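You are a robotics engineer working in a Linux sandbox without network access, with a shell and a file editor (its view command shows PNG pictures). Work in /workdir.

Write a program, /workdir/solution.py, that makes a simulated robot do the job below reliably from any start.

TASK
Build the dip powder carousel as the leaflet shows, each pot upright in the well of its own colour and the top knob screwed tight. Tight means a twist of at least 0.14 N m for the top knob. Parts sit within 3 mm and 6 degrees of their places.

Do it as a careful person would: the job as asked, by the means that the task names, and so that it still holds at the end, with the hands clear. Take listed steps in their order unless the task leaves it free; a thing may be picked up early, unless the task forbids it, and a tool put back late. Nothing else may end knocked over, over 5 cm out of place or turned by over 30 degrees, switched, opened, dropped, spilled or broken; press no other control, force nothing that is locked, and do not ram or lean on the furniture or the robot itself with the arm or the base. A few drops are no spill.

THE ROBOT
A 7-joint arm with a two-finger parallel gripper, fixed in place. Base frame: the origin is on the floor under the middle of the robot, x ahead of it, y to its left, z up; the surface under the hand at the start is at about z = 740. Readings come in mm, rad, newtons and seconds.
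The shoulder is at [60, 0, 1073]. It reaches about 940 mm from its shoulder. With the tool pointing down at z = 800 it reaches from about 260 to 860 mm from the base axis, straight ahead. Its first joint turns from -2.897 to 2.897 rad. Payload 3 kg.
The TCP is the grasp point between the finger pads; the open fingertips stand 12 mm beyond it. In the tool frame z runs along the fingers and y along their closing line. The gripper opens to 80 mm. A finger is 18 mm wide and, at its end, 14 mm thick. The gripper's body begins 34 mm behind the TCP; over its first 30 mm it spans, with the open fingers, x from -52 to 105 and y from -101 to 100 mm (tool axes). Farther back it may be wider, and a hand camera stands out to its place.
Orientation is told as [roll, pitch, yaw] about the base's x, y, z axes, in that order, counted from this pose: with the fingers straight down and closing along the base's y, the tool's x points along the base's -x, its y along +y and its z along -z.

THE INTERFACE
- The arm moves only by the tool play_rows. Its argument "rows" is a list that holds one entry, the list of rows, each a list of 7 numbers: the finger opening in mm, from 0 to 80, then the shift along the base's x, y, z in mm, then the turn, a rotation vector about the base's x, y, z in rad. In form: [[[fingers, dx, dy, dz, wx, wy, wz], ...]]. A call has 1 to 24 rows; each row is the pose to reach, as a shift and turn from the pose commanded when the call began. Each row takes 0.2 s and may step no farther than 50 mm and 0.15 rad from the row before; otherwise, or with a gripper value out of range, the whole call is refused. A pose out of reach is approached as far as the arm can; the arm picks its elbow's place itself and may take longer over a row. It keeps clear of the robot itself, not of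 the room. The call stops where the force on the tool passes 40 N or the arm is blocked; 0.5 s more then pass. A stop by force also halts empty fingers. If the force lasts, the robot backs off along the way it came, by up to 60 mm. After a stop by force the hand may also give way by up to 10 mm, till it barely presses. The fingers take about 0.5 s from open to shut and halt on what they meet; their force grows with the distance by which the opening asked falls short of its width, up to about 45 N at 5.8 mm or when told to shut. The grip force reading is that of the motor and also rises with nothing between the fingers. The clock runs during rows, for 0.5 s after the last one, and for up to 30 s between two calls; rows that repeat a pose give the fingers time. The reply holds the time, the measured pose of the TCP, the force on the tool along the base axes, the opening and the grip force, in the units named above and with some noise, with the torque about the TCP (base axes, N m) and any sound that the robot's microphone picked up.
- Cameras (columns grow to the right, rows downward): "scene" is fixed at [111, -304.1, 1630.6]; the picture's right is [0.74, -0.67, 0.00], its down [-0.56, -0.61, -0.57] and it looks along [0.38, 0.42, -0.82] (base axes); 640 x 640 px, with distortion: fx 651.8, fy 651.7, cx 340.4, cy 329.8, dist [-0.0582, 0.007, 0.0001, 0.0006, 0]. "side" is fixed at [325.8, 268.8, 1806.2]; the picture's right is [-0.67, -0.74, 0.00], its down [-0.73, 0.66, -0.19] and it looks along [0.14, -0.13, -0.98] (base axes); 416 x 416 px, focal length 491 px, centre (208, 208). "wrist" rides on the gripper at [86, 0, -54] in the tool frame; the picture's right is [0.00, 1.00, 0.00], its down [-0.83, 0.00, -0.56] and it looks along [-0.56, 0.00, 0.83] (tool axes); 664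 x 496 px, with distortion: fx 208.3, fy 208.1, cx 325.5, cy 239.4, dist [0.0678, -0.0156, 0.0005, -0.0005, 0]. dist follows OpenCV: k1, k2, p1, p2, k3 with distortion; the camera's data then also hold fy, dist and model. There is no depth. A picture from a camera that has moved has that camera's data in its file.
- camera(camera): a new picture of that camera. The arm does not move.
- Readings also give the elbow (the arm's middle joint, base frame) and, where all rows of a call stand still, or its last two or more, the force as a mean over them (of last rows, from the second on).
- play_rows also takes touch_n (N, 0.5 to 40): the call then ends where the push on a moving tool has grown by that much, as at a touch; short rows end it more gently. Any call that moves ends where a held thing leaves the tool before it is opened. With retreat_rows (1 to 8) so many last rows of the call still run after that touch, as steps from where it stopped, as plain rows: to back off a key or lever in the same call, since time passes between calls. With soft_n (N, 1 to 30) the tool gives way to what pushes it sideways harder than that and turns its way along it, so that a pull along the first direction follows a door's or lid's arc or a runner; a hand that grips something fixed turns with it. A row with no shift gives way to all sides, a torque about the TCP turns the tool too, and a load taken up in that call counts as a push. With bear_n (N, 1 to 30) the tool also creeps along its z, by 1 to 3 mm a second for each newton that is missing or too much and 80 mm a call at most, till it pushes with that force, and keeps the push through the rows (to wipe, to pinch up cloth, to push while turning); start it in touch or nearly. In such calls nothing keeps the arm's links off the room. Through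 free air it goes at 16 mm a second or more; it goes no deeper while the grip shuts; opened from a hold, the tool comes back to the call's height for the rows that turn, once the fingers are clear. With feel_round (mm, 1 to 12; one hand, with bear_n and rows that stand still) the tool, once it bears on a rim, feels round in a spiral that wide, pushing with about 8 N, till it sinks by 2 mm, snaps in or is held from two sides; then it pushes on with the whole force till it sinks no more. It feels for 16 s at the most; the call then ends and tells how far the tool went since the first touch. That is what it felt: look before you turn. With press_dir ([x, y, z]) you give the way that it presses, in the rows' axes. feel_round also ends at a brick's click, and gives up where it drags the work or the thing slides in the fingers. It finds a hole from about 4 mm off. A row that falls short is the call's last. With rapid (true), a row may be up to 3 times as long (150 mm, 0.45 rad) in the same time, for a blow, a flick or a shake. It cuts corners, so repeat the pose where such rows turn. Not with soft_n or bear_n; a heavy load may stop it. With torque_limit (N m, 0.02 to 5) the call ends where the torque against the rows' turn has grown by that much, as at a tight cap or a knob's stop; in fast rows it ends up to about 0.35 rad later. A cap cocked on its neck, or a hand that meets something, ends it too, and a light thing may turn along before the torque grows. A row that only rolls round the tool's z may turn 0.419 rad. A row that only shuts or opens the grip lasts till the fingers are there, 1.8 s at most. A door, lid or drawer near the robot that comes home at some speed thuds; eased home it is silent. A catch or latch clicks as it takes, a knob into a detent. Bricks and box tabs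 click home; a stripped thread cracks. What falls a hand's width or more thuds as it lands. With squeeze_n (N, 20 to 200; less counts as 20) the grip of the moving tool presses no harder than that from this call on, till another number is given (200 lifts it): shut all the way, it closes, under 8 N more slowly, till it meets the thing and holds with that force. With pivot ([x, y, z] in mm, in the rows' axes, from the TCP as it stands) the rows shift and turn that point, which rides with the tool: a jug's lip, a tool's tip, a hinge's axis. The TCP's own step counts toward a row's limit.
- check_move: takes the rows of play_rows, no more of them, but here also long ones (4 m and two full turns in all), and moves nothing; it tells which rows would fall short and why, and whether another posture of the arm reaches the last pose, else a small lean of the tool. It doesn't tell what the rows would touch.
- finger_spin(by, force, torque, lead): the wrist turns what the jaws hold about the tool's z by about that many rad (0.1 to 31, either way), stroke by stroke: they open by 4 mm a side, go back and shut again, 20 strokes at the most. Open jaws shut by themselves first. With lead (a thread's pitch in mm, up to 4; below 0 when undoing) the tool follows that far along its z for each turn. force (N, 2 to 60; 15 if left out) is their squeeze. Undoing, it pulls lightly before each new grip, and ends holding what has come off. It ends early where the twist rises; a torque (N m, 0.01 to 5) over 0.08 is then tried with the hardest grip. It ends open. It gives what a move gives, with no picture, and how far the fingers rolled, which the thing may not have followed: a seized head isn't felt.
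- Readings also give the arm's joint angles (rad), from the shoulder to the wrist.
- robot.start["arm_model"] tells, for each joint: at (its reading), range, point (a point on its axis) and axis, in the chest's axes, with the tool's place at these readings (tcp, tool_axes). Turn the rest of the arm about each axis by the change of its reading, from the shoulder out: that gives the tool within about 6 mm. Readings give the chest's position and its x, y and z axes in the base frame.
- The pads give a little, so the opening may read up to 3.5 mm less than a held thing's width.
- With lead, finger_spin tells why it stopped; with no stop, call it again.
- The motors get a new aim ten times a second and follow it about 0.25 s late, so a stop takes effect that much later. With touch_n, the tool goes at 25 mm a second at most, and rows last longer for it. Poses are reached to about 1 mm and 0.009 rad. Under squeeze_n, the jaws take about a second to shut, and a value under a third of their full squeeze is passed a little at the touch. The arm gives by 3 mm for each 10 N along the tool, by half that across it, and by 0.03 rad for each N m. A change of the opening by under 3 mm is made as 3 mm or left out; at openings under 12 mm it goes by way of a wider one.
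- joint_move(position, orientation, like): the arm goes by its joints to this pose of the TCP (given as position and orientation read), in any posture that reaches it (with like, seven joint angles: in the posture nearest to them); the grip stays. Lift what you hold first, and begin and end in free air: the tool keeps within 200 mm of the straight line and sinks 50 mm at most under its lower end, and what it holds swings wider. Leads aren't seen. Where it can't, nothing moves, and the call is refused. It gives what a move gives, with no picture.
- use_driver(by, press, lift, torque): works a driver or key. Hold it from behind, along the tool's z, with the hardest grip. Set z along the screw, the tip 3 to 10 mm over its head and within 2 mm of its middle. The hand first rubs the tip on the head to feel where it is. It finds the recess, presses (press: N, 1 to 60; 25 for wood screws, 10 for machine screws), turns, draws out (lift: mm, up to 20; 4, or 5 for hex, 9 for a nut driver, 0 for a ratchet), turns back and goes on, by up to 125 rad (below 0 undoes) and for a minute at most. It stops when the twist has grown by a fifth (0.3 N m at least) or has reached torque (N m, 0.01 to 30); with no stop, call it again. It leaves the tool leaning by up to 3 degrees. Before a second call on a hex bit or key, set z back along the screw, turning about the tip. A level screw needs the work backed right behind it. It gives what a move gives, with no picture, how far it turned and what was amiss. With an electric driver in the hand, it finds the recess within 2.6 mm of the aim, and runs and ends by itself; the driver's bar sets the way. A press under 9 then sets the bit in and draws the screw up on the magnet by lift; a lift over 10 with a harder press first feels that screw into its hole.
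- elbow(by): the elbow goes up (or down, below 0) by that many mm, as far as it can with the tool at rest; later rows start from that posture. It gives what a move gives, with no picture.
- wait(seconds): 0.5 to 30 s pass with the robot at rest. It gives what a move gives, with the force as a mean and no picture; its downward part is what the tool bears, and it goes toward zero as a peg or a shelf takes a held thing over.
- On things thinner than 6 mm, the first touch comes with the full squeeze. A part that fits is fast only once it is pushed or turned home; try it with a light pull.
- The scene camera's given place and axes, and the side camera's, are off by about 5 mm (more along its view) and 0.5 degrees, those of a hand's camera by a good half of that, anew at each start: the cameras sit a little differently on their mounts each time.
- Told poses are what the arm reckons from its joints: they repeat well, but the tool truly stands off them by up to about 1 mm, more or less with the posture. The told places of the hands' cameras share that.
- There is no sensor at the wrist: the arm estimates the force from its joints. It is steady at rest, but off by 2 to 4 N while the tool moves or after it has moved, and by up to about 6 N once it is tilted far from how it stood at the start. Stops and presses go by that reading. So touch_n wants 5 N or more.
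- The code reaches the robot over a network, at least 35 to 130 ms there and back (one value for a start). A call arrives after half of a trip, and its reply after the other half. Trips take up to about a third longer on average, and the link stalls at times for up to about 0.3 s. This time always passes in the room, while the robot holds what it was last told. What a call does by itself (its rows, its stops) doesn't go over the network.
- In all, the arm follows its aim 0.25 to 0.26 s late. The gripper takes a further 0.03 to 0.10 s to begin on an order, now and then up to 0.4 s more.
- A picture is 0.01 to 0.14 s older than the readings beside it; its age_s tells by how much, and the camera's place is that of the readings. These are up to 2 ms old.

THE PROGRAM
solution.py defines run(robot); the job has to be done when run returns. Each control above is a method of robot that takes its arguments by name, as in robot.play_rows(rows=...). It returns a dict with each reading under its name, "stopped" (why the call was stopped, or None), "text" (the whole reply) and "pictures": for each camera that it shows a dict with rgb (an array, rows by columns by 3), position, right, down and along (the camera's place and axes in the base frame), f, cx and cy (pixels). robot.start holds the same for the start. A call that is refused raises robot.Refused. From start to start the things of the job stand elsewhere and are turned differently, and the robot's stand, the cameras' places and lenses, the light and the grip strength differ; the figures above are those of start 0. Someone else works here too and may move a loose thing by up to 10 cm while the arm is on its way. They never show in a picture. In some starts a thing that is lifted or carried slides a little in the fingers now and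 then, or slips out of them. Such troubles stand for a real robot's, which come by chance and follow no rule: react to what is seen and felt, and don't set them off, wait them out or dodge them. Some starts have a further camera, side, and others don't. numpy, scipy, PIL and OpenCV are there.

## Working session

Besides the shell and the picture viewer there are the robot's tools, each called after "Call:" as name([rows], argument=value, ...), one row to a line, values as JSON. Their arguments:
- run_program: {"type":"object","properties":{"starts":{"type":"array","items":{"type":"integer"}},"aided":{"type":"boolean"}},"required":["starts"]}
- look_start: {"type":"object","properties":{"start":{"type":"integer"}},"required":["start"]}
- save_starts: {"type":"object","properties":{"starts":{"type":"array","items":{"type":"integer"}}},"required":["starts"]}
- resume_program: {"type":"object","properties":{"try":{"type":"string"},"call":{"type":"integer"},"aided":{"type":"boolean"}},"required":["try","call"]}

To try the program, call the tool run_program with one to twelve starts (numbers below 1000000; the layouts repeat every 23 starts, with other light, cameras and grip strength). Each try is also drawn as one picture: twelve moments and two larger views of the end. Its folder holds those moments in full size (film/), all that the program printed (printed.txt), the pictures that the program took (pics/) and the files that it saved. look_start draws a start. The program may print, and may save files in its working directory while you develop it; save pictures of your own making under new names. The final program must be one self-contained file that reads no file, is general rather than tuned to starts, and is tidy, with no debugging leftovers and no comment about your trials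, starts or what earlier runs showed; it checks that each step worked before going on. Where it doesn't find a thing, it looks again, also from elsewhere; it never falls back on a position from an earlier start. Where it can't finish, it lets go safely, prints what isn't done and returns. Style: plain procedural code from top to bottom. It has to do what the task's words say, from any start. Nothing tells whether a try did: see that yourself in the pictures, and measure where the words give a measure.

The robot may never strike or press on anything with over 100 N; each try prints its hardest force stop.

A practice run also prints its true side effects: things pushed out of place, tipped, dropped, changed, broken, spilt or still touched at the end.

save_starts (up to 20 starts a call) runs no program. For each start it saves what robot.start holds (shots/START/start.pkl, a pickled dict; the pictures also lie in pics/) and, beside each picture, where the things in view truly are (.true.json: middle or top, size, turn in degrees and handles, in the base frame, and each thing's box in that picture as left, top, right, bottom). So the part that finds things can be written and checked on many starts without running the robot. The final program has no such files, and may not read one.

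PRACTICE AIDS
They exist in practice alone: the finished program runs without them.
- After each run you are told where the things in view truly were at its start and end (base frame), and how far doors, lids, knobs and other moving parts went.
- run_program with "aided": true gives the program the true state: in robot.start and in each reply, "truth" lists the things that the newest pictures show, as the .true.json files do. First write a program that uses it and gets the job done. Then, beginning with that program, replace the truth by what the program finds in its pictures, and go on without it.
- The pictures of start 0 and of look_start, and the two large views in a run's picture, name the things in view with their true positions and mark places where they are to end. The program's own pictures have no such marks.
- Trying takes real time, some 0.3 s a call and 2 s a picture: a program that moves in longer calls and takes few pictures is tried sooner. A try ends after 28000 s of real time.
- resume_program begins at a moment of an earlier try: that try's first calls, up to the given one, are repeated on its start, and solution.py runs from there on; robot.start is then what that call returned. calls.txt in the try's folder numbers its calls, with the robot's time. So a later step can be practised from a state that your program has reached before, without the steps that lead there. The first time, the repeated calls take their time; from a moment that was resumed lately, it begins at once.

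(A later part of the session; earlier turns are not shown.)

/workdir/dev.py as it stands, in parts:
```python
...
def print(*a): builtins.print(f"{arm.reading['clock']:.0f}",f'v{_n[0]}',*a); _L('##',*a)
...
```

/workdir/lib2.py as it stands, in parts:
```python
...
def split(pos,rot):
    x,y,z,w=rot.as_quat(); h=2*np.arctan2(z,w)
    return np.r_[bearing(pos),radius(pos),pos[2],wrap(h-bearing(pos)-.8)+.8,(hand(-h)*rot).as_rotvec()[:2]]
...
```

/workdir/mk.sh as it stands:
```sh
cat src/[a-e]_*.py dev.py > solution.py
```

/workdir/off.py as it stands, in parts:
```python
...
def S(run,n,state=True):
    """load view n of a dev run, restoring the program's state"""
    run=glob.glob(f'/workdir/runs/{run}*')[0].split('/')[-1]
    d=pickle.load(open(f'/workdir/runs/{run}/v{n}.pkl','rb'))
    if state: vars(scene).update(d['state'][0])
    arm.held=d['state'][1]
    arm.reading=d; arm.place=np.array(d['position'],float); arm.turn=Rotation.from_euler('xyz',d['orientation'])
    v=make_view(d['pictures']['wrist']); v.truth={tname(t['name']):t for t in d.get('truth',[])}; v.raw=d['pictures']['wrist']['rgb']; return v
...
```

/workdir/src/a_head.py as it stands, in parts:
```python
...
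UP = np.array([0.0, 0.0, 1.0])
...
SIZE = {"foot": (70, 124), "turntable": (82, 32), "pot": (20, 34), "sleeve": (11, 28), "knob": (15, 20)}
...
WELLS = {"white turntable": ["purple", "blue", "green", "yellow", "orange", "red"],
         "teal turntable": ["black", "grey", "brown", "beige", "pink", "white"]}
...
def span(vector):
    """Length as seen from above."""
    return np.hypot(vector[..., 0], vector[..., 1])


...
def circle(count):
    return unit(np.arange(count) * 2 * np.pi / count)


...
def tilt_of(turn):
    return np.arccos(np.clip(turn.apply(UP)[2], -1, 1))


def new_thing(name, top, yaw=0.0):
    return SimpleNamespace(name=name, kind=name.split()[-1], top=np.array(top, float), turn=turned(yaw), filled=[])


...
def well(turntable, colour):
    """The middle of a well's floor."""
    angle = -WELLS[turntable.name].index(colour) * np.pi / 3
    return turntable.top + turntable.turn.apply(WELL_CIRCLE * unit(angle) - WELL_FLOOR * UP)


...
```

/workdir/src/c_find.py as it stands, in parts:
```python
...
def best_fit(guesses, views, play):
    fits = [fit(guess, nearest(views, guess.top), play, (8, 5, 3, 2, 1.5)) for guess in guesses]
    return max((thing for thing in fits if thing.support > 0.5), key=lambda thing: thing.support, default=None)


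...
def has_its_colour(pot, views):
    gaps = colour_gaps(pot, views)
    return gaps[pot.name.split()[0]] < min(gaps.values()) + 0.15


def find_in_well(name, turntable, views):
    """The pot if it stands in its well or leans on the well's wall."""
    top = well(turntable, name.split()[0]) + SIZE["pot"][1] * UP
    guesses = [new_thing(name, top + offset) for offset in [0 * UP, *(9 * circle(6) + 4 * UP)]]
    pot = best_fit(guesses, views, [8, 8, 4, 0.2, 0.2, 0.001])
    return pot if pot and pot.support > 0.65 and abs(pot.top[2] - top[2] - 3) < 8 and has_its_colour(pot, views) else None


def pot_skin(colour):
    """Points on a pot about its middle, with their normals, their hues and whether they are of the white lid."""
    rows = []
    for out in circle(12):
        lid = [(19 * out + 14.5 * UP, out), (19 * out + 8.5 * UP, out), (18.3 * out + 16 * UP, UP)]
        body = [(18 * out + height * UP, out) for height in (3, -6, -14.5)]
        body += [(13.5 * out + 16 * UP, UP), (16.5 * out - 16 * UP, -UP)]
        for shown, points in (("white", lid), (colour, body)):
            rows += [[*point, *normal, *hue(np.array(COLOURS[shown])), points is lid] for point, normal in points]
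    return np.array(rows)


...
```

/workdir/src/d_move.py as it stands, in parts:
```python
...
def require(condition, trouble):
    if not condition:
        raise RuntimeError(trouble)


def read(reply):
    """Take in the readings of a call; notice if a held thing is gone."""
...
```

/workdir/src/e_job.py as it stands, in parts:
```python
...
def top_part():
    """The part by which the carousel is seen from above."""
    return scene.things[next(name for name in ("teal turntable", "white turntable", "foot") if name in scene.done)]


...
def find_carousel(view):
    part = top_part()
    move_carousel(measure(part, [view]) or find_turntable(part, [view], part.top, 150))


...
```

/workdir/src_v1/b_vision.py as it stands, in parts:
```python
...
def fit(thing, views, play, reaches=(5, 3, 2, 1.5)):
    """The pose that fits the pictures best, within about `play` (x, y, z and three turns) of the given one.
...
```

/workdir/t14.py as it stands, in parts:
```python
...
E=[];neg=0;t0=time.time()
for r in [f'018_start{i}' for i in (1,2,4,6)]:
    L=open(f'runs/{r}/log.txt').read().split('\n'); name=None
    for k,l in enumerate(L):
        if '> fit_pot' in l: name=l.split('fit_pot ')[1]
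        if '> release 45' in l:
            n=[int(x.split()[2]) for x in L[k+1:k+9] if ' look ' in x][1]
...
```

```bash
cd /workdir && cat src/e_job.py
```

```text
# ---------------------------------------------------------------- keeping track of the things

def top_part():
    """The part by which the carousel is seen from above."""
    return scene.things[next(name for name in ("teal turntable", "white turntable", "foot") if name in scene.done)]


def post_at(height):
    return at_height(scene.things["foot"].top, height)


def move_carousel(part):
    """Take over the place and the spin measured for the carousel's top part."""
    require(part, "the carousel is not to be seen")
    scene.things[part.name].turn = turned(heading_of(part.turn))
    for name in scene.done & set(SEATED):
        scene.things[name].top = at_height(part.top, SEATED[name])


def find_carousel(view):
    part = top_part()
    move_carousel(measure(part, [view]) or find_turntable(part, [view], part.top, 150))


def look_around():
    """Pictures of the whole work area, from somewhat different places each time."""
    change = (0, 1, -1)[scene.surveys % 3]
    scene.surveys += 1
    inner, outer = max(scene.distance - 50 + 40 * change, 400), min(scene.distance + 160 + 40 * change, 730)
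    stops = [(angle, inner, -0.2) for angle in (-0.65, -0.22, 0.22, 0.65)]
    stops += [(angle, outer, -0.05) for angle in (0.7, 0.42, 0.14, -0.14, -0.45)]
    views = []
    rise()
    arm.opening = 80
    for angle, distance, lean in stops:
        angle += scene.middle + 0.15 * change
        travel(at_height(SHOULDER + distance * unit(angle), 1020), turned(angle, lean))
        views.append(look())
    return views


def look_from_above(place):
    """A picture from above a place, unless the hand is there already from another side after each survey."""
    rise()
    if span(place - arm.place) > 10:
        travel(at_height(place, CLEAR_HEIGHT), turned(bearing(place) + 0.6 * (scene.surveys % 3 - 1)))
    return look()


def note(things):
    scene.things.update({thing.name: thing for thing in things if thing and thing.name not in scene.done})


def take_stock(views):
    """Find the carousel, the leaflet and every loose part in pictures of the whole area."""
    area = views, SHOULDER + 550 * unit(scene.middle), 600
    scene.things = {name: thing for name, thing in scene.things.items() if name in scene.done}
    part = top_part()
    move_carousel(find_foot(*area) if part.kind == "foot" else find_turntable(part, *area))
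    note([find_turntable(new_thing(name, (TABLE + 33) * UP), *area) for name in WELLS if name not in scene.done])
    loose = [f"{colour} pot" for colour in COLOURS if f"{colour} pot" not in scene.done]
    note(find_pots(views, loose))
    scene.leaflet = find_leaflet(views) or scene.leaflet
    require(scene.leaflet, "the leaflet is not to be seen")
    for name in loose:
        if name not in scene.things:
            due = name.split()[0] in WELLS.get(part.name, [])
            note([due and find_in_well(name, part, views) or find_fallen(name, *area)])
    note(find_copper(*area))


def calibrate():
    """Look at a loose turntable from several sides to learn how the camera sits on the hand."""
    turntable = scene.things.get("white turntable")
    require(turntable, "the white turntable is not to be seen")
    turntable = new_thing(turntable.name, at_height(turntable.top, TABLE + 32), heading_of(turntable.turn))
    matches = []
    for twist, height in ((-1.3, 960), (-0.4, 850), (0.5, CLEAR_HEIGHT), (1.4, 850), (2.3, 960)):
        place, turn = at_height(turntable.top, height), turned(bearing(turntable.top) + twist)
        if reachable(place, turn) and clearance(place + turn.apply(hand_points(80)), None) > 15:
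            travel(at_height(place, max(height, CLEAR_HEIGHT)), turn)
            approach(place, turn)
            found = best_fit([turntable], [look()], [10, 10, 3, 0.01, 0.01, 0.1])
            require(found, "the white turntable is not where it was")
            matches += found.matches
    require(len(matches) > 2, "there is no room to look at the white turntable")
    mount, error = solve_mount(turntable, matches)
    require(error < 0.3, "the pictures of the white turntable do not agree")
    scene.mount = mount


def survey():
    """Find everything anew; the first time also calibrate, and note where there is table to put things on."""
    views = look_around()
    if scene.spots:
        take_stock(views)
        return
    balance(views)
    take_stock(views)
    calibrate()
    take_stock(views)
    scene.spots = [thing.top for thing in scene.things.values() if thing.kind == "turntable"]
    scene.front = min(thing.top @ scene.leaflet.away for thing in scene.things.values())


# ---------------------------------------------------------------- taking and putting down

def levelled(thing):
    """The thing stood quite upright, unless it is tilted about as much as the mat's edge would tilt it."""
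    if tilt_of(thing.turn) < 0.4 * (MAT - TABLE) / SIZE[thing.kind][0]:
        thing.turn = turned(heading_of(thing.turn))
    return thing


def upright_lean(turn):
    """The lean of the hand that stands a load upright which has this turn in it."""
    x, _, z = turn.apply(UP)
    return wrap(np.arctan2(x, z) + 0.3) - 0.3


def grip_pose(thing, heading, lean, cost=0.0):
    """The hand pose for a grip, tilted along with a thing that stands aslant, and the way to back off from it."""
    axis = thing.turn.apply(UP)
    if fallen(thing):
        place, turn, axis = middle_of(thing) + 4 * axis * FLAT + (3 - 7 * axis[2]) * UP, turned(heading, lean), UP
    else:
        place = thing.top - GRIP[thing.kind].depth * axis
        turn = thing.turn * turned(heading - heading_of(thing.turn), lean)
    return SimpleNamespace(place=place, turn=turn, back=axis, heading=heading, lean=lean, cost=cost)


def choose_grip(name, fits, present=None):
    """The best grip, or None. `fits(heading, lean)` tells whether a grip will do for setting the thing in."""
    thing = scene.things[name]
    axis, outward = thing.turn.apply(UP), bearing(thing.top)
    headings = outward + np.radians(np.arange(-100, 191, 10))
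    if abs(axis[2]) < 0.5:
        headings = np.arctan2(axis[1], axis[0]) + np.array([0, np.pi])
    poses = []
    for heading in headings:
        for lean in LEANS + (-0.6, -0.8) * int(fallen(thing)):
            cost = abs(wrap(heading - outward))
            if fallen(thing):
                wanted = upright_lean(turned(heading, lean).inv() * thing.turn)
                cost += 20 * abs(wanted - np.clip(wanted, *LEAN_RANGE))
            else:
                cost += 8 * abs(lean) + 30 * (not fits(heading, lean))
            if present:
                cost += 5 * (abs(wrap(heading - present.heading)) + abs(lean - present.lean))
            poses.append(grip_pose(thing, heading, lean, cost))
    return roomiest(poses, GRIP[thing.kind].open + 4 * fallen(thing), name)


def close_on(name, pose):
    """Go down to a grip, shut the fingers and lift the thing off."""
    thing = scene.things[name]
    grip = GRIP[thing.kind]
    approach(pose.place, pose.turn)
    set_fingers(grip.shut, squeeze_n=grip.force)
    if not grips(thing.kind):
        set_fingers(grip.shut)
    require(grips(thing.kind), "the fingers did not get hold of it")
    hold(scene.things.pop(name))
    arm.origin = middle_of(thing)
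    require(glide(arm.place + 12 * pose.back, arm.turn, 4), "it does not come off")


def take(name, fits):
    """Measure a loose thing from above and from close by, and pick it up. Tells whether the grip fits."""
    pose, views = None, []
    for stage in range(3):
        thing = levelled(scene.things[name])
        pose = choose_grip(name, fits, pose)
        require(pose, "there is no room to grip it")
        if stage == 0 or (pose.turn * arm.turn.inv()).magnitude() > 0.4:
            rise()
            arm.opening = GRIP[thing.kind].open + 4 * fallen(thing)
            travel(at_height(pose.place, CLEAR_HEIGHT), pose.turn)
        if stage > 0:
            approach(pose.place + 30 * pose.back, pose.turn)
        if stage < 2:
            views.append(look())
            found = measure(thing, views[-1:]) and measure(thing, views)
            require(found, "it is not where it was")
            scene.things[name] = found
    close_on(name, pose)
    return not fallen(thing) and fits(pose.heading, pose.lean)


def any_grip(heading, lean):
    return True


def fetch(name, fits=any_grip):
    """Take a part in a grip that fits. What is in the way, fallen or gripped otherwise is to be set aside first."""
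    require(name in scene.things, "it is not to be seen")
    if choose_grip(name, fits) is None:
        others = [other for other in scene.things.values() if other.name not in {name, *scene.done, *WELLS}]
        for other in sorted(others, key=lambda other: span(other.top - scene.things[name].top))[:3]:
            if span(other.top - scene.things[name].top) < 130 and choose_grip(other.name, any_grip):
                take(other.name, any_grip)
                raise RuntimeError(f"the {other.name} has to make room")
    require(take(name, fits), "it has to be stood up and gripped anew")


def put_pose(top, heading, load, cost=0.0):
    """The hand pose that holds the load upright with its top at a place."""
    turn = turned(heading, upright_lean(load.turn))
    return SimpleNamespace(place=top - turn.apply(load.top), turn=turn, cost=cost)


def nominal_load(kind, lean):
    turn = turned(0, lean).inv()
    return SimpleNamespace(top=turn.apply(GRIP[kind].depth * UP), turn=turn)


def release(opening=None):
    thing, arm.held = held_thing(), None
    scene.things[thing.name] = thing
    set_fingers(opening or GRIP[thing.kind].open)
    return thing


def set_aside():
    """Put the load down, as upright as the hand can turn it, where a turntable lay at first or where it came from."""
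    load = arm.held
    radius = SIZE[load.kind][0]
    wanted = upright_lean(load.turn)
    spots = [(spot + offset, 0) for spot in scene.spots for offset in [0 * UP, *(45 * circle(8) if radius < 40 else [])]]
    poses = []
    for spot, cost in spots + [(arm.origin, 15)]:
        room = free_radius(spot) - radius
        cost += span(spot - SHOULDER) / 100 - min(room, 80) / 10
        for lean in {np.clip(wanted, *np.multiply(LEAN_RANGE, share)) for share in (1, 0.85)} if room > 0 else []:
            for twist in np.arange(-1.5, 3.2, 0.4):
                turn = turned(bearing(spot) + twist, lean)
                x, y, top, _, height = solids([in_hand(load, 0 * UP, turn)])[0]
                place = at_height(spot, TABLE) - [x, y, top - height]
                poses.append(SimpleNamespace(place=place, turn=turn, cost=cost + abs(twist + 0.3) + 20 * abs(lean - wanted)))
    pose = roomiest(poses, GRIP[load.kind].open, None)
    require(pose, "there is no room to put it down")
    carry(pose.place + 25 * UP, pose.turn)
    require(not creep(pose.place - 9 * UP, pose.turn, 2), "the table is not to be felt")
    require(arm.place[2] < pose.place[2] + 18, "the spot to put it down is taken")
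    release(GRIP[load.kind].open + 6)


def free_hand():
    """Put down what the hand holds and get it clear of everything."""
    if arm.held:
        set_aside()
    if arm.opening < arm.reading["gripper_width"] - 1:
        set_fingers(min(arm.reading["gripper_width"] + 8, 80))
    rise()


def hover(goal, gap):
    """Bring the load `gap` above the pose that `goal()` gives, once the carousel has been seen to be there."""
    for _ in range(4):
        pose = goal()
        require(pose, "there is no room to set it in")
        carry(pose.place + gap * UP, pose.turn)
        find_carousel(look())
        pose = goal()
        if pose and span(pose.place - arm.place) < 5:
            approach(pose.place + gap * UP, pose.turn)
            return pose
    raise RuntimeError("the carousel does not stay put")


def feel_for_hole(reach):
    play([(arm.place, arm.turn)] * 2, bear_n=6, feel_round=reach, press_dir=[0, 0, -1])


# ---------------------------------------------------------------- the steps of the leaflet

def gap_over_post(name):
    """How far above its seat a part has to be to clear the post's tip."""
    return SEATED["foot"] + 15 + SIZE[name.split()[-1]][1] - SEATED[name]


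def slide_onto_post(pose):
    """Lower a turntable or the sleeve over the post till it is seated or the palm meets the post's tip."""
    stop = max(pose.place[2], SEATED["foot"] - 34)
    for _ in range(3):
        if creep(at_height(arm.place, stop + 8), pose.turn, 3):
            require(not creep(at_height(arm.place, stop - 6), pose.turn, 1.5), "the post is not to be felt")
        if arm.place[2] > stop + 10:
            feel_for_hole(5)
        if arm.place[2] < stop + 10:
            return
    raise RuntimeError("it does not go over the post")


def add_to_carousel(name, yaw=0.0):
    scene.things[name] = new_thing(name, post_at(SEATED[name]), yaw)
    scene.done.add(name)


def loading_yaw(index):
    """The turntable's yaw that brings the well with this index to the front, on the side of the pots."""
    return bearing(scene.things["foot"].top) + np.radians(150 + 60 * index)


def measure_load():
    """See how the held turntable sits in the fingers, in which it may have slid."""
    load = held_thing()
    guesses = [shifted(load, np.r_[-drop * UP, 0, 0, 0]) for drop in (0, 7)]
    found = best_fit(guesses, [look()], [4, 4, 6, 0.1, 0.1, 0.05])
    require(found, "it has shifted in the fingers")
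    if np.linalg.norm(found.top - load.top) > 2.5 or (found.turn * load.turn.inv()).magnitude() > 0.04:
        hold(found)


def fit_turntable(name):
    def goal(load):
        heading = loading_yaw(0) - heading_of(turned(0, upright_lean(load.turn)) * load.turn)
        return put_pose(post_at(SEATED[name]), heading, load)

    def fits(heading, lean):
        heading += loading_yaw(0) - heading_of(scene.things[name].turn if name in scene.things else held_thing().turn)
        pose = put_pose(post_at(SEATED[name]), heading, nominal_load("turntable", lean))
        return reachable(at_height(pose.place, 830), pose.turn) and abs(wrap(heading - bearing(pose.place) - 0.6)) < 2.2

    fetch(name, fits)
    pose = goal(arm.held)
    carry(pose.place + gap_over_post(name) * UP, pose.turn)
    measure_load()
    pose = goal(arm.held)
    approach(pose.place + gap_over_post(name) * UP, pose.turn)
    slide_onto_post(pose)
    measure_load()
    require(tilt_of(held_thing().turn) < 0.1, "it hangs askew")
    release()


def check_turntable(name):
    view = look_from_above(post_at(0))
    found = find_turntable(new_thing(name, post_at(SEATED[name])), [view], post_at(0), 150)
    require(found and abs(found.top[2] - SEATED[name]) < 3 and tilt_of(found.turn) < 0.07, "it is not on its seat")
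    add_to_carousel(name)
    move_carousel(found)


def spin_turntable(turntable, angle):
    """Turn the turntable by the pot that is still held in its well, and end with that pot in the well's middle."""
    slack = np.sign(angle) * 2.2 / WELL_CIRCLE
    eased = (1 - np.cos(np.linspace(0, np.pi, int(16 * abs(angle)) + 4))) / 2
    axis, place, turn = turntable.top * FLAT, arm.place + UP, arm.turn
    angles = np.r_[eased * (angle + slack), angle + slack, angle, angle]
    poses = [(axis + turned(part).apply(place - axis), turned(part) * turn) for part in angles]
    turntable.turn = turned(angle) * turntable.turn
    require(play(poses, touch_n=12), "the turntable does not turn")


def fit_pot(name):
    """Set a pot in its well, and by it turn the next well to the front."""
    colour, turntable = name.split()[0], top_part()

    def goal(load, least):
        top = well(turntable, colour) + SIZE["pot"][1] * UP
        poses = [put_pose(top, bearing(turntable.top, top) + aside, load, 10 * abs(aside)) for aside in (0, -0.15, 0.15)]
        return roomiest(poses, RELEASE_OPENING, name, least)

    usable = [lean for lean in LEANS if goal(nominal_load("pot", lean), 1)]
    require(usable, "its well cannot be reached")
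    fetch(name, lambda heading, lean: lean in usable)
    pose = hover(lambda: goal(arm.held, -1), 42)
    approach(pose.place + 20 * UP, pose.turn)
    require(not creep(pose.place - 11 * UP, pose.turn, 2), "the well's floor is not to be felt")
    if arm.place[2] > pose.place[2] + 4:
        feel_for_hole(4)
    require(arm.place[2] < pose.place[2] + 4, "it does not go down into its well")
    angle = wrap(loading_yaw(min(WELLS[turntable.name].index(colour) + 1, 5)) - heading_of(turntable.turn))
    if abs(angle) > 0.025:
        spin_turntable(turntable, angle)
    release(RELEASE_OPENING)
    require(glide(arm.place + 30 * UP, arm.turn, 10), "the hand is caught")


def check_pot(name):
    colour, turntable = name.split()[0], top_part()
    view = look_from_above(well(turntable, colour))
    find_carousel(view)
    pot = find_in_well(name, turntable, [view])
    require(pot, "it is not in its well")
    offset = pot.top - well(turntable, colour) - SIZE["pot"][1] * UP
    require(span(offset) < 3.8 and abs(offset[2]) < 4 and tilt_of(pot.turn) < 0.17, "it does not sit flat in its well")
    scene.things.pop(name, None)
    turntable.filled = turntable.filled + [colour]
    scene.done.add(name)


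def fit_sleeve(name):
    fetch(name)
    slide_onto_post(hover(lambda: put_pose(post_at(SEATED[name]), bearing(post_at(0)), arm.held), gap_over_post(name)))
    release()


def check_sleeve(name):
    view = look_from_above(post_at(0))
    find_carousel(view)
    rim = post_at(SEATED[name]) + 8.3 * circle(24)
    rim = rim[in_sight(view, rim, solids([scene.things["foot"]]))]
    require(len(rim) and is_copper(*hue(sample(view, project(view, rim)))).mean() > 0.4, "it is not on the post")
    add_to_carousel(name)


def set_knob_on_post(name):
    """Pictures show the shiny knob only roughly, so it is centred by two grips across each other."""
    fetch(name)
    set_aside()
    knob = scene.things[name] = new_thing(name, at_height(scene.things[name].top, TABLE + SIZE["knob"][1]))
    across = [grip_pose(knob, heading_of(arm.turn) + side * np.pi / 2, 0) for side in (1, -1)]
    pose = roomiest(across, arm.opening, name)
    require(pose, "there is no room to grip it")
    approach(arm.place + 35 * UP, arm.turn)
    require(glide(pose.place + 35 * UP, pose.turn), "something is in the way")
    settle(pose.place + 35 * UP, pose.turn)
    require(measure(knob, [look()]), "it is not where it was")
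    close_on(name, pose)
    pose = hover(lambda: put_pose(post_at(SEATED["foot"] + SIZE["knob"][1]), bearing(post_at(0)), arm.held), 15)
    require(not creep(pose.place - 9 * UP, pose.turn, 1.2), "the post is not to be felt")
    if arm.place[2] > pose.place[2] - 1.5:
        feel_for_hole(4)
    require(arm.place[2] < pose.place[2] - 1, "it does not go onto the thread")
    arm.held = None


def fit_knob(name):
    """Screw the knob down till it is tight; one that went tight too high up is first undone."""
    if scene.post_top < SEATED["foot"] + 6:
        set_knob_on_post(name)
    else:
        find_carousel(look_from_above(post_at(0)))
        arm.opening = GRIP["knob"].open
        approach(post_at(max(scene.post_top - 6, SEATED[name])), arm.turn)
    if scene.tight:
        scene.tight = False
        read(arm.robot.finger_spin(by=-12.6, force=30, lead=-THREAD_PITCH))
    turn = turned(bearing(post_at(0)))
    arm.opening = 44
    for _ in range(8):
        read(arm.robot.finger_spin(by=12.6, force=15, torque=KNOB_TORQUE, lead=THREAD_PITCH))
        scene.tight = "torque" in (arm.reading["stopped"] or "")
        if scene.tight:
            return
        require(glide(at_height(arm.place, SEATED[name] - 1), turn), "the hand is caught")
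    raise RuntimeError("it does not get tight")


def check_knob(name):
    """Feel with the shut fingers how high the knob stands."""
    find_carousel(look_from_above(post_at(0)))
    set_fingers(0)
    approach(post_at(SEATED[name] + 16 + FINGERTIP), arm.turn)
    touched = not creep(post_at(SEATED["foot"] - 4 + FINGERTIP), arm.turn, 1.5)
    scene.post_top = arm.place[2] - FINGERTIP
    rise()
    require(touched and scene.tight and abs(scene.post_top - SEATED[name]) < 3, "it is not tight on its seat")
    add_to_carousel(name)


def steps():
    """The leaflet's steps, each as the part's name, the way to fit it and the way to check it."""
    order = []
    for turntable, closing in zip(WELLS, (("sleeve", fit_sleeve, check_sleeve), ("knob", fit_knob, check_knob))):
        order.append((turntable, fit_turntable, check_turntable))
        order += [(f"{colour} pot", fit_pot, check_pot) for colour in WELLS[turntable]]
        order.append(closing)
    return order


def works(name, action):
    """Whether an action goes through; if not, the trouble is printed."""
    try:
        action()
        return True
    except (RuntimeError, arm.robot.Refused) as trouble:
        print(f"{name}: {trouble}")
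        return False


def begin(robot):
    arm.robot, arm.held, arm.opening = robot, None, 80
    read(robot.start)
    camera = robot.start["pictures"]["scene"]
    aim = camera["position"] + np.array(camera["along"]) * (TABLE - camera["position"][2]) / camera["along"][2]
    scene.middle, scene.distance = bearing(aim), span(aim - SHOULDER)
    scene.white, scene.mount = np.ones(3, np.float32), np.zeros(6)
    scene.things, scene.done = {"foot": new_thing("foot", SEATED["foot"] * UP)}, {"foot"}
    scene.leaflet, scene.spots, scene.surveys = None, [], 0
    scene.post_top, scene.tight = SEATED["foot"], False


def let_go():
    """Open the fingers at the first touch straight below, when no proper place can be had."""
    if arm.held:
        creep(at_height(arm.place, TABLE + 15), arm.turn, 3)
        release()
    rise()


def run(robot):
    begin(robot)
    known = False
    for name, fit_part, check_part in steps():
        for _ in range(10):
            known = (known or works(name, survey)) and works(name, partial(fit_part, name))
            if not any(works(name, action) for action in (free_hand, free_hand, free_hand, let_go)):
                break
            if scene.spots and works(name, partial(check_part, name)):
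                break
            known = False
        if name not in scene.done:
            print("Not done:", ", ".join(name for name, *_ in steps() if name not in scene.done))
            return
    print("The carousel is built.")
```

```bash
cd /workdir && cat > t15.py <<'E'
from off import *
# centred guess only, one and two views
for mode in ('one','two'):
  E=[];t0=time.time();N=[]
  for r in [f'018_start{i}' for i in (1,2,4,6)]:
    L=open(f'runs/{r}/log.txt').read().split('\n'); name=None
    for k,l in enumerate(L):
        if '> fit_pot' in l: name=l.split('fit_pot ')[1]
        if '> release 45' in l:
            ns=[int(x.split()[2]) for x in L[k+1:k+9] if ' look ' in x][:2]
            v0=S(r,ns[0]); v=S(r,ns[1]); find_carousel(v); tt=top_part(); c=name.split()[0]
            vs=[v] if mode=='one' else [v0,v]
            def f(name):
                top=well(tt,name.split()[0])+34*UP
                p=fit(new_thing(name,top),vs,[5,5,3,.15,.15,.001],(4,3,2,1.5))
                off=p.top-top
                return np.r_[span(off),off[2],np.degrees(tilt_of(p.turn)),p.support,has_its_colour(p,vs)]
            E.append(f(name))
            if E[-1][0]>2.6 or abs(E[-1][1])>2.5 or E[-1][2]>6 or E[-1][3]<.8: print(r,ns,name,E[-1])
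            i=WELLS[tt.name].index(c)
            if i<5:
                N.append(f(WELLS[tt.name][i+1]+' pot'))
                if N[-1][3]>.6: print('false',r,ns,WELLS[tt.name][i+1],N[-1])
  print(mode,np.mean(E,0),np.std(E,0),np.max(E,0),np.min(E,0),time.time()-t0)
E
python t15.py
```

```text
018_start4 [23, 24] purple pot [ 1.43 -2.57  0.94  1.    1.  ]
018_start4 [29, 30] blue pot [ 1.12 -2.51  1.11  0.98  1.  ]
018_start6 [29, 30] blue pot [ 1.18 -2.62  0.92  1.    1.  ]
one [ 1.21 -1.43  1.23  0.94  1.  ] [0.56 0.66 0.57 0.05 0.  ] [2.57 0.34 2.66 1.   1.  ] [ 0.22 -2.62  0.14  0.81  1.  ] 5.781948566436768
two [ 0.75 -0.06  1.32  0.89  1.  ] [0.34 0.62 0.64 0.04 0.  ] [1.82 0.94 3.07 0.98 1.  ] [ 0.24 -1.64  0.2   0.81  1.  ] 7.7216620445251465
```

```bash
cd /workdir && python - <<'E'
import re
p='src/c_find.py'; s=open(p).read()
a=s.index('def find_in_well'); b=s.index('def pot_skin')
s=s[:a]+'''def lid_in_well(name, turntable):
    return well(turntable, name.split()[0]) + SIZE["pot"][1] * UP


def sits_in_well(name, turntable, views):
    top = lid_in_well(name, turntable)
    pot = fit(new_thing(name, top), views, [5, 5, 3, 0.15, 0.15, 0.001], (4, 3, 2, 1.5))
    in_place = span(pot.top - top) < 3.6 and abs(pot.top[2] - top[2]) < 3.8 and tilt_of(pot.turn) < 0.1
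    return in_place and pot.support > 0.68 and has_its_colour(pot, views)


def find_at_well(name, turntable, views):
    """The pot if it stands in its well or leans on the well's wall."""
    top = lid_in_well(name, turntable)
    guesses = [new_thing(name, top + offset) for offset in [0 * UP, *(9 * circle(6) + 4 * UP)]]
    pot = best_fit(guesses, views, [8, 8, 4, 0.2, 0.2, 0.001])
    return pot if pot and pot.support > 0.72 and -3 < pot.top[2] - top[2] < 12 and has_its_colour(pot, views) else None


'''+s[b:]
open(p,'w').write(s)
p='src/e_job.py'; s=open(p).read()
s=s.replace('find_in_well(name, part, views)','find_at_well(name, part, views)')
s=s.replace('''    pot = find_in_well(name, turntable, [view])
    require(pot, "it is not in its well")
    offset = pot.top - well(turntable, colour) - SIZE["pot"][1] * UP
    require(span(offset) < 3.8 and abs(offset[2]) < 4 and tilt_of(pot.turn) < 0.17, "it does not sit flat in its well")
''','''    require(sits_in_well(name, turntable, [view]), "it does not sit in its well")
''')
s=s.replace('''        top = well(turntable, colour) + SIZE["pot"][1] * UP
        poses''','''        top = lid_in_well(name, turntable)
        poses''')
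open(p,'w').write(s)
E
sh mk.sh; cat > t16.py <<'E'
from off import *
# find_at_well negatives with survey views after a slip
import re
for r in sorted(glob.glob('runs/018_*')):
    L=open(f'{r}/log.txt').read().split('\n')
    print(r,[l for l in L if '##' in l][:8])
E
python t16.py
```

```text
runs/018_start1 ['105 ## white turntable: it is not where it was', '373 ## yellow pot: there is no room to set it in', '1160 ## The carousel is built.']
runs/018_start2 ['274 ## green pot: there is no room to set it in', '321 ## green pot: it slipped out of the fingers', "722 ## grey pot: the well's floor is not to be felt", '770 ## grey pot: it slipped out of the fingers', "854 ## grey pot: the well's floor is not to be felt", '1063 ## pink pot: it does not sit in its well', '1104 ## pink pot: it does not sit in its well', '1425 ## The carousel is built.']
runs/018_start3 ['884 ## knob: it slipped out of the fingers', '1155 ## The carousel is built.']
runs/018_start4 ['328 ## yellow pot: it slipped out of the fingers', '1100 ## The carousel is built.']
runs/018_start5 ['128 ## white turntable: it slipped out of the fingers', '450 ## orange pot: there is no room to set it in']
runs/018_start6 ['290 ## green pot: it has to be gripped another way', '502 ## red pot: it is not where it was', "820 ## brown pot: the well's floor is not to be felt", '1260 ## The carousel is built.']
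```

Call:
run_program(starts=[2,8], aided=true)

```text
start 2: the program ran to its end; ended at 1204 s after 624 calls; force stops 0; side effects: none; picture: runs/020_start2/film.png
truly, at the start (base frame, mm): carousel foot middle [490.0, 515.0, 802.0], turned 19.0 degrees; red powder pot middle [275.0, 593.0, 763.0], turned -45.0 degrees; orange powder pot middle [233.0, 460.0, 763.0], turned -45.0 degrees; yellow powder pot middle [59.0, 619.0, 757.0], turned -7.0 degrees; green powder pot middle [179.0, 598.0, 763.0], turned 124.0 degrees; blue powder pot middle [364.0, 592.0, 763.0], turned -45.0 degrees; purple powder pot middle [231.0, 549.0, 763.0], turned -45.0 degrees; white turntable middle [547.0, 219.0, 756.0], turned -42.0 degrees; white powder pot middle [276.0, 504.0, 763.0], turned -45.0 degrees; pink powder pot middle [319.0, 637.0, 763.0], turned -45.0 degrees; beige powder pot middle [187.0, 506.0, 763.0], turned -45.0 degrees; brown powder pot middle [320.0, 548.0, 763.0], turned -45.0 degrees; grey powder pot middle [241.0, 716.0, 761.0], turned 58.0 degrees; black powder pot middle [230.0, 639.0, 763.0], turned -45.0 degrees; teal turntable middle [670.0, 365.0, 756.0], turned -49.0 degrees; spacer sleeve middle [461.0, 696.0, 754.0], turned 146.0 degrees
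truly, at the end (base frame, mm): carousel foot middle [490.0, 515.0, 802.0], turned 19.0 degrees; red powder pot middle [436.0, 494.0, 782.0], turned -125.0 degrees; orange powder pot middle [481.0, 458.0, 782.0], turned -62.0 degrees; yellow powder pot middle [533.0, 478.0, 782.0], turned 33.0 degrees; green powder pot middle [543.0, 534.0, 782.0], turned -123.0 degrees; blue powder pot middle [499.0, 570.0, 782.0], turned 121.0 degrees; purple powder pot middle [447.0, 551.0, 782.0], turned -84.0 degrees; white turntable middle [490.0, 515.0, 776.0], turned -39.0 degrees; white powder pot middle [436.0, 494.0, 842.0], turned -93.0 degrees; pink powder pot middle [480.0, 458.0, 842.0], turned -39.0 degrees; beige powder pot middle [534.0, 479.0, 842.0], turned 14.0 degrees; brown powder pot middle [543.0, 535.0, 842.0], turned 113.0 degrees; grey powder pot middle [499.0, 571.0, 842.0], turned -125.0 degrees; black powder pot middle [446.0, 551.0, 842.0], turned -158.0 degrees; teal turntable middle [490.0, 515.0, 836.0], turned -39.0 degrees; spacer sleeve middle [490.0, 514.0, 806.0], turned -176.0 degrees
105 v16 white turntable: it is not where it was
110 v17 white turntable: it is not on its seat
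485 v53 red pot: it slipped out of the fingers
489 v54 red pot: it does not sit in its well
1204 v105 The carousel is built.

start 8: the program ran to its end; ended at 1067 s after 543 calls; force stops 0; side effects: none; picture: runs/020_start8/film.png
truly, at the start (base frame, mm): carousel foot middle [416.0, 488.0, 802.0], turned -57.0 degrees; red powder pot middle [248.0, 617.0, 763.0], turned -48.0 degrees; orange powder pot middle [199.0, 486.0, 763.0], turned -48.0 degrees; yellow powder pot middle [218.0, 808.0, 757.0], turned 153.0 degrees; green powder pot middle [145.0, 630.0, 763.0], turned -94.0 degrees; blue powder pot middle [337.0, 610.0, 763.0], turned -48.0 degrees; purple powder pot middle [202.0, 575.0, 763.0], turned -48.0 degrees; white turntable middle [502.0, 254.0, 756.0], turned -45.0 degrees; white powder pot middle [245.0, 528.0, 763.0], turned -48.0 degrees; pink powder pot middle [294.0, 658.0, 763.0], turned -48.0 degrees; beige powder pot middle [140.0, 532.0, 763.0], turned 96.0 degrees; brown powder pot middle [291.0, 569.0, 763.0], turned -48.0 degrees; grey powder pot middle [72.0, 704.0, 757.0], turned 7.0 degrees; black powder pot middle [164.0, 747.0, 757.0], turned 40.0 degrees; teal turntable middle [621.0, 397.0, 756.0], turned -48.0 degrees; spacer sleeve middle [303.0, 763.0, 760.0], turned -167.0 degrees
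truly, at the end (base frame, mm): carousel foot middle [416.0, 488.0, 802.0], turned -57.0 degrees; red powder pot middle [363.0, 464.0, 782.0], turned -27.0 degrees; orange powder pot middle [409.0, 431.0, 782.0], turned -46.0 degrees; yellow powder pot middle [462.0, 453.0, 782.0], turned -163.0 degrees; green powder pot middle [468.0, 510.0, 782.0], turned 15.0 degrees; blue powder pot middle [423.0, 544.0, 782.0], turned 116.0 degrees; purple powder pot middle [371.0, 522.0, 782.0], turned -172.0 degrees; white turntable middle [416.0, 488.0, 776.0], turned -36.0 degrees; white powder pot middle [363.0, 464.0, 842.0], turned -56.0 degrees; pink powder pot middle [411.0, 430.0, 842.0], turned -40.0 degrees; beige powder pot middle [462.0, 454.0, 842.0], turned 152.0 degrees; brown powder pot middle [468.0, 511.0, 842.0], turned 139.0 degrees; grey powder pot middle [422.0, 545.0, 842.0], turned 174.0 degrees; black powder pot middle [370.0, 522.0, 842.0], turned -80.0 degrees; teal turntable middle [416.0, 488.0, 836.0], turned -35.0 degrees; spacer sleeve middle [416.0, 488.0, 806.0], turned -152.0 degrees
1066 v81 The carousel is built.
```

View /workdir/runs/020_start2/film.png

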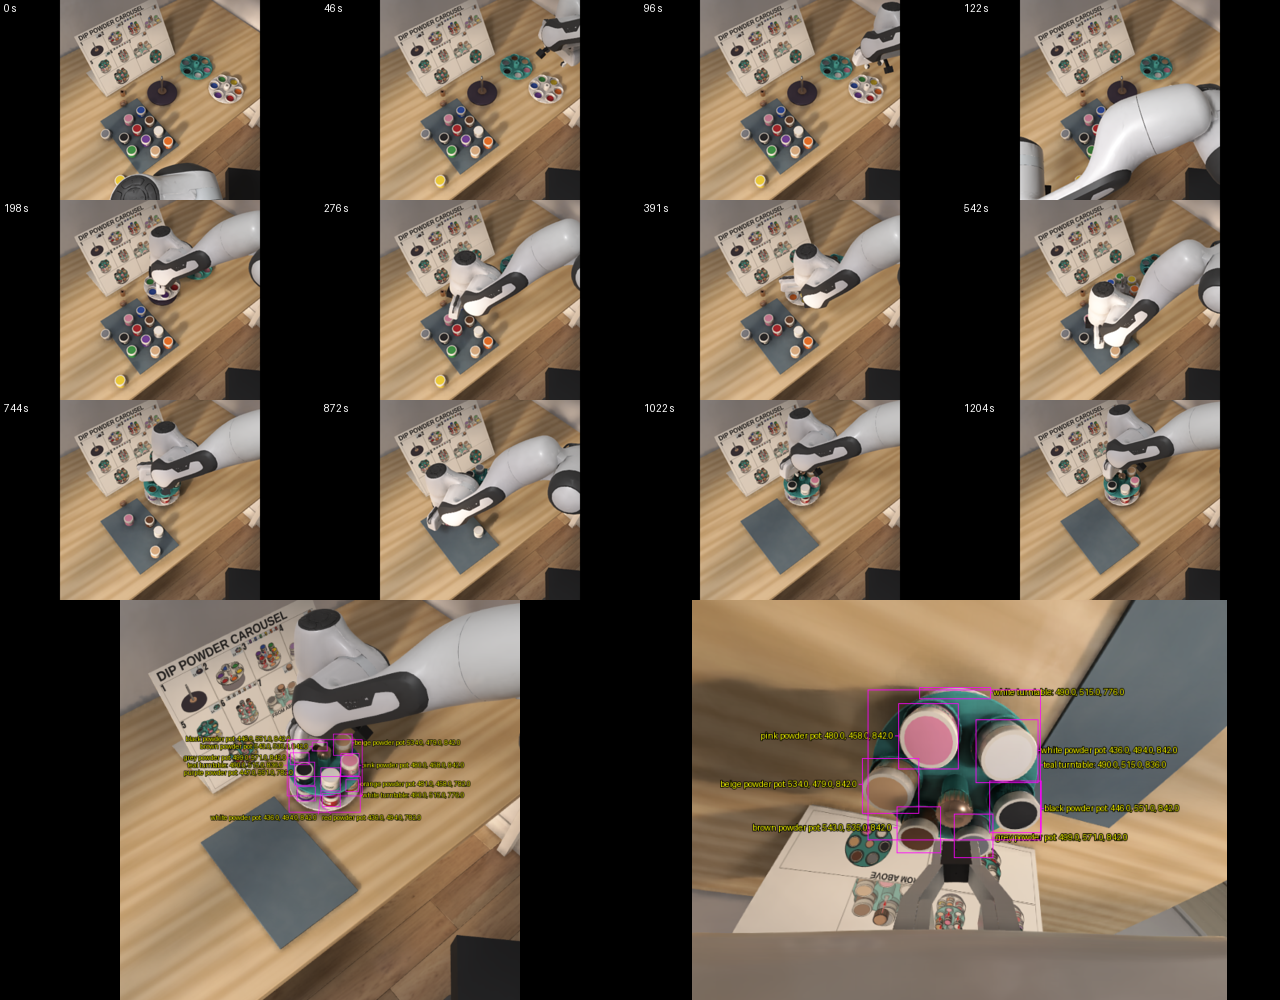

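```bash
cd /workdir; cut -c1-200 runs/020_start8/log.txt | grep -v ' look ' | grep -v '> carry' | head -150
```

```text
0 > survey
24    foot err [ 1.  -1.8  4.5] tilt 0 0 yaw  sup 0.99
24 > calibrate
71    foot err [-0.1  0.8  0.3] tilt 0 0 yaw  sup 0.97
71 > fit_turntable white turntable
102    white turntable err [-0.9  0.6  0.2] tilt 0 0 yaw -0.5 sup 1.0
102    grip twist 0 lean 0
110 HELD white turntable [500.2 254.6 781.4] err [ 0.2 -0.9 -0.3] tilt 0 w 25.1
110    width 25.1 29.9
126 stop [415.9, 488.6, 879.8] [2.0, -0.3, -2.9] 25.1 30.3 stopped in row 12: the force on the tool changed by as much  []
126 > feel_for_hole 5
133 stop [415.6, 487.9, 830.2] [1.4, 1.9, -0.9] 25.1 30.1 stopped in row 2: it sank and bears again, or is held from t ['the tool went since the first touch: [-0.2, -0.5, -48.9]']
133 > release
136    white turntable err [-0.   0.6 -0.1] tilt 0 0 yaw -0.1 sup 0.94
136 > fit_pot purple pot
148    purple pot err [-0.4  1.1 -0. ] tilt 0 0 yaw  sup 0.96
148    grip twist 10 lean 0.16
156 HELD purple pot [201.7 576.1 784.7] err [-1.  -0.4 -0.1] tilt 0 w 38.4
156    width 38.4 14.6
163    white turntable err [-0.3  0.5 -0.2] tilt 0 0 yaw -0.3 sup 1.0
173 stop [364.2, 466.8, 791.8] [1.1, -0.6, 1.6] 38.4 14.8 stopped in row 14: the force on the tool changed by as much  []
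173 > spin_turntable 1.0516939892971653
178 > release 45
183    white turntable err [-0.4  0.4 -0.2] tilt 0 0 yaw 0.5 sup 0.78
183 > fit_pot blue pot
198    blue pot err [-0.5  1.1  0.7] tilt 0 0 yaw  sup 0.94
198    grip twist 20 lean 0.16
203 HELD blue pot [336.3 610.4 784.9] err [-0.5 -0.8 -1. ] tilt 0 w 38.4
203    width 38.4 14.3
213    white turntable err [-0.3  0.7  0. ] tilt 0 0 yaw 0.6 sup 1.0
224 stop [363.7, 466.3, 792.1] [1.1, 0.0, 2.1] 38.4 14.0 stopped in row 14: the force on the tool changed by as much  []
224 > spin_turntable 1.0530450331674928
229 > release 45
234    white turntable err [-0.2  0.7 -0.4] tilt 0 0 yaw 0.4 sup 1.0
234 > fit_pot green pot
249    green pot err [-0.7  0.3  0.6] tilt 0 0 yaw  sup 0.91
249    grip twist 0 lean 0.16
255 HELD green pot [144.3 630.  785.7] err [ 0.1 -0.7 -0.4] tilt 0 w 38.8
255    width 38.8 15.0
265    white turntable err [-0.5  1.2  0.1] tilt 0 0 yaw 0.7 sup 1.0
276 stop [364.1, 466.0, 792.5] [0.7, 0.6, 0.7] 38.8 14.7 stopped in row 13: the force on the tool changed by as much  []
276 > spin_turntable 1.0345395322912196
281 > release 45
286    white turntable err [-0.1  0.4  0.3] tilt 0 0 yaw -0.3 sup 0.89
286 > fit_pot yellow pot
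301    yellow pot err [-0.2  0.9  0.9] tilt 0 0 yaw  sup 0.87
301    grip twist 10 lean 0.23
308 HELD yellow pot [217.9 809.  780.1] err [-0.8 -1.2 -1.1] tilt 0 w 38.4
308    width 38.4 14.9
320    white turntable err [-0.4  1.2  0.2] tilt 0 0 yaw -0.2 sup 0.98
329 stop [363.6, 465.7, 792.7] [0.3, 1.8, 2.4] 38.4 15.7 stopped in row 13: the force on the tool changed by as much  []
329 > spin_turntable 1.0327290240612435
334 > release 45
339    white turntable err [ 0.3 -0.  -0.1] tilt 0 0 yaw -0.4 sup 1.0
339 > fit_pot orange pot
354    orange pot err [-0.7  0.3  0.7] tilt 0 0 yaw  sup 0.91
354    grip twist 0 lean 0.16
359 HELD orange pot [198.2 486.7 785.6] err [-0.1 -0.9 -0.4] tilt 0 w 38.8
359    width 38.8 14.7
366    white turntable err [ 0.1  0.5 -0. ] tilt 0 0 yaw -0.0 sup 0.96
377 stop [364.6, 466.0, 792.9] [1.4, -0.5, 2.9] 38.8 15.0 stopped in row 13: the force on the tool changed by as much  []
377 > spin_turntable 1.045985414849083
382 > release 45
387    white turntable err [0.6 0.3 0.1] tilt 0 0 yaw -0.2 sup 0.93
387 > fit_pot red pot
402    red pot err [-0.1  0.4  0.8] tilt 0 0 yaw  sup 0.88
402    grip twist -70 lean 0.16
410 HELD red pot [248.  617.2 785.8] err [-1.1 -0.2 -0.9] tilt 0 w 38.8
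410    width 38.8 14.2
419    white turntable err [-0.2 -0.7  0.7] tilt 0 0 yaw -0.5 sup 0.88
428 stop [363.6, 464.7, 792.5] [0.7, 0.3, 1.0] 38.8 14.3 stopped in row 13: the force on the tool changed by as much  []
428 > release 45
433    white turntable err [ 0.5  0.4 -0.1] tilt 0 0 yaw -1.0 sup 0.94
433 > fit_sleeve sleeve
448    sleeve err [-0.8  0.7  0.6] tilt 0 0 yaw  sup 0.97
448    grip twist 0 lean 0.16
454 HELD sleeve [301.9 764.6 782.7] err [-0.2 -1.2 -0.1] tilt 0 w 21.3
454    width 21.3 30.5
461    white turntable err [-0.4  0.2  0.1] tilt 1 0 yaw -0.7 sup 0.98
471 stop [415.3, 488.5, 830.0] [-1.1, -1.0, 4.2] 21.3 29.7 stopped in row 9: the force on the tool changed by as much a []
471 > release
474    white turntable err [-0.4  0.4  0. ] tilt 1 0 yaw -0.7 sup 0.99
474 > fit_turntable teal turntable
488    teal turntable err [-0.3  0.7  0.9] tilt 0 0 yaw -0.4 sup 0.94
488    grip twist 0 lean 0
496 HELD teal turntable [620.2 397.2 782.6] err [ 0.2 -0.6 -1.1] tilt 0 w 25.5
496    width 25.5 30.2
516 stop [415.8, 488.5, 850.5] [0.4, -0.5, 0.1] 25.5 30.1 stopped in row 7: the force on the tool changed by as much a []
516 > release
519    teal turntable err [0.  0.2 1.1] tilt 1 0 yaw 0.3 sup 0.86
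519 > fit_pot black pot
535    black pot err [-0.7  0.7  0.8] tilt 0 0 yaw  sup 0.83
535    grip twist 0 lean 0
543 HELD black pot [163.  748.1 779.8] err [-0.2 -1.2 -0.3] tilt 0 w 38.4
543    width 38.4 14.0
553    teal turntable err [0.3 0.6 0.1] tilt 0 0 yaw 0.0 sup 1.0
562 stop [365.5, 464.1, 852.3] [2.4, 0.6, 0.6] 38.4 14.4 stopped in row 14: the force on the tool changed by as much  []
562 > spin_turntable 1.0103429523917207
567 > release 45
572    teal turntable err [-1.1 -1.3  2.6] tilt 0 0 yaw -0.7 sup 0.72
572 > fit_pot grey pot
589    grey pot err [-1.   0.2  0.7] tilt 0 0 yaw  sup 0.85
589    grip twist 0 lean 0
597 HELD grey pot [ 71.1 704.6 778.7] err [-1.  -0.9 -0.4] tilt 0 w 38.4
597    width 38.4 14.2
608    teal turntable err [-0.6 -0.4 -0. ] tilt 0 0 yaw -1.3 sup 1.0
619 stop [364.2, 464.6, 851.0] [-0.1, 1.4, 1.8] 38.4 14.2 stopped in row 14: the force on the tool changed by as much  []
619 > spin_turntable 1.0502805340559114
624 > release 45
628    teal turntable err [-0.4  0.5  0.2] tilt 1 0 yaw 0.2 sup 0.98
628 > fit_pot brown pot
643    brown pot err [0.1 0.8 0.2] tilt 0 0 yaw  sup 0.87
643    grip twist -60 lean 0.23
651 HELD brown pot [291.  570.  784.6] err [0.  0.  0.1] tilt 0 w 38.8
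651    width 38.8 14.4
659    teal turntable err [-0.7  0.4  0.8] tilt 0 0 yaw 0.3 sup 1.0
670 stop [364.2, 465.1, 850.8] [0.9, 0.2, 2.7] 38.8 14.6 stopped in row 14: the force on the tool changed by as much  []
670 > spin_turntable 1.0413315585437832
675 > release 45
680    teal turntable err [-0.  -0.2  1.2] tilt 1 0 yaw -0.6 sup 0.9
680 > fit_pot beige pot
694    beige pot err [-0.6  0.4  0.7] tilt 0 0 yaw  sup 0.88
694    grip twist 0 lean 0
701 HELD beige pot [139.4 532.6 785.4] err [-0.1 -0.7 -0.7] tilt 0 w 38.8
701    width 38.8 15.2
711    teal turntable err [-1.4 -0.3  1.5] tilt 0 0 yaw -0.7 sup 0.96
721 stop [362.9, 466.3, 851.7] [1.4, 1.5, 1.5] 38.8 15.2 stopped in row 14: the force on the tool changed by as much  []
721 > spin_turntable 1.0584041872979792
726 > release 45
730    teal turntable err [-0.1 -0.2  1.2] tilt 0 0 yaw -0.4 sup 0.88
730 > fit_pot pink pot
744    pink pot err [-0.3  0.5  0.7] tilt 0 0 yaw  sup 0.82
744    grip twist 0 lean 0
752 HELD pink pot [293.6 658.7 785.7] err [-0.2 -0.6 -0.7] tilt 0 w 38.4
752    width 38.4 15.3
761    teal turntable err [-1.1 -0.6  1.3] tilt 0 0 yaw -0.8 sup 0.92
771 stop [362.4, 467.7, 852.3] [2.6, 2.1, 2.4] 38.4 15.3 stopped in row 13: the force on the tool changed by as much  []
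771 > spin_turntable 1.095353261656184
776 > release 45
781    teal turntable err [-0.3 -0.4  1.2] tilt 0 0 yaw -0.0 sup 0.88
781 > fit_pot white pot
796    white pot err [-0.5  0.4 -0.1] tilt 0 0 yaw  sup 0.97
796    grip twist -40 lean 0
804 HELD white pot [244.4 528.4 785.2] err [-0.5 -0.1 -0.2] tilt 0 w 38.4
804    width 38.4 15.0
811    teal turntable err [-1.3 -0.2  1. ] tilt 0 0 yaw -0.0 sup 0.85
822 stop [362.1, 467.3, 850.5] [0.9, 1.2, 0.2] 38.4 14.5 stopped in row 15: the force on the tool changed by as much  []
822 > spin_turntable 0.03479171440702267
824 > release 45
829    teal turntable err [-1.4  0.2  1.7] tilt 0 0 yaw -0.9 sup 0.93
```

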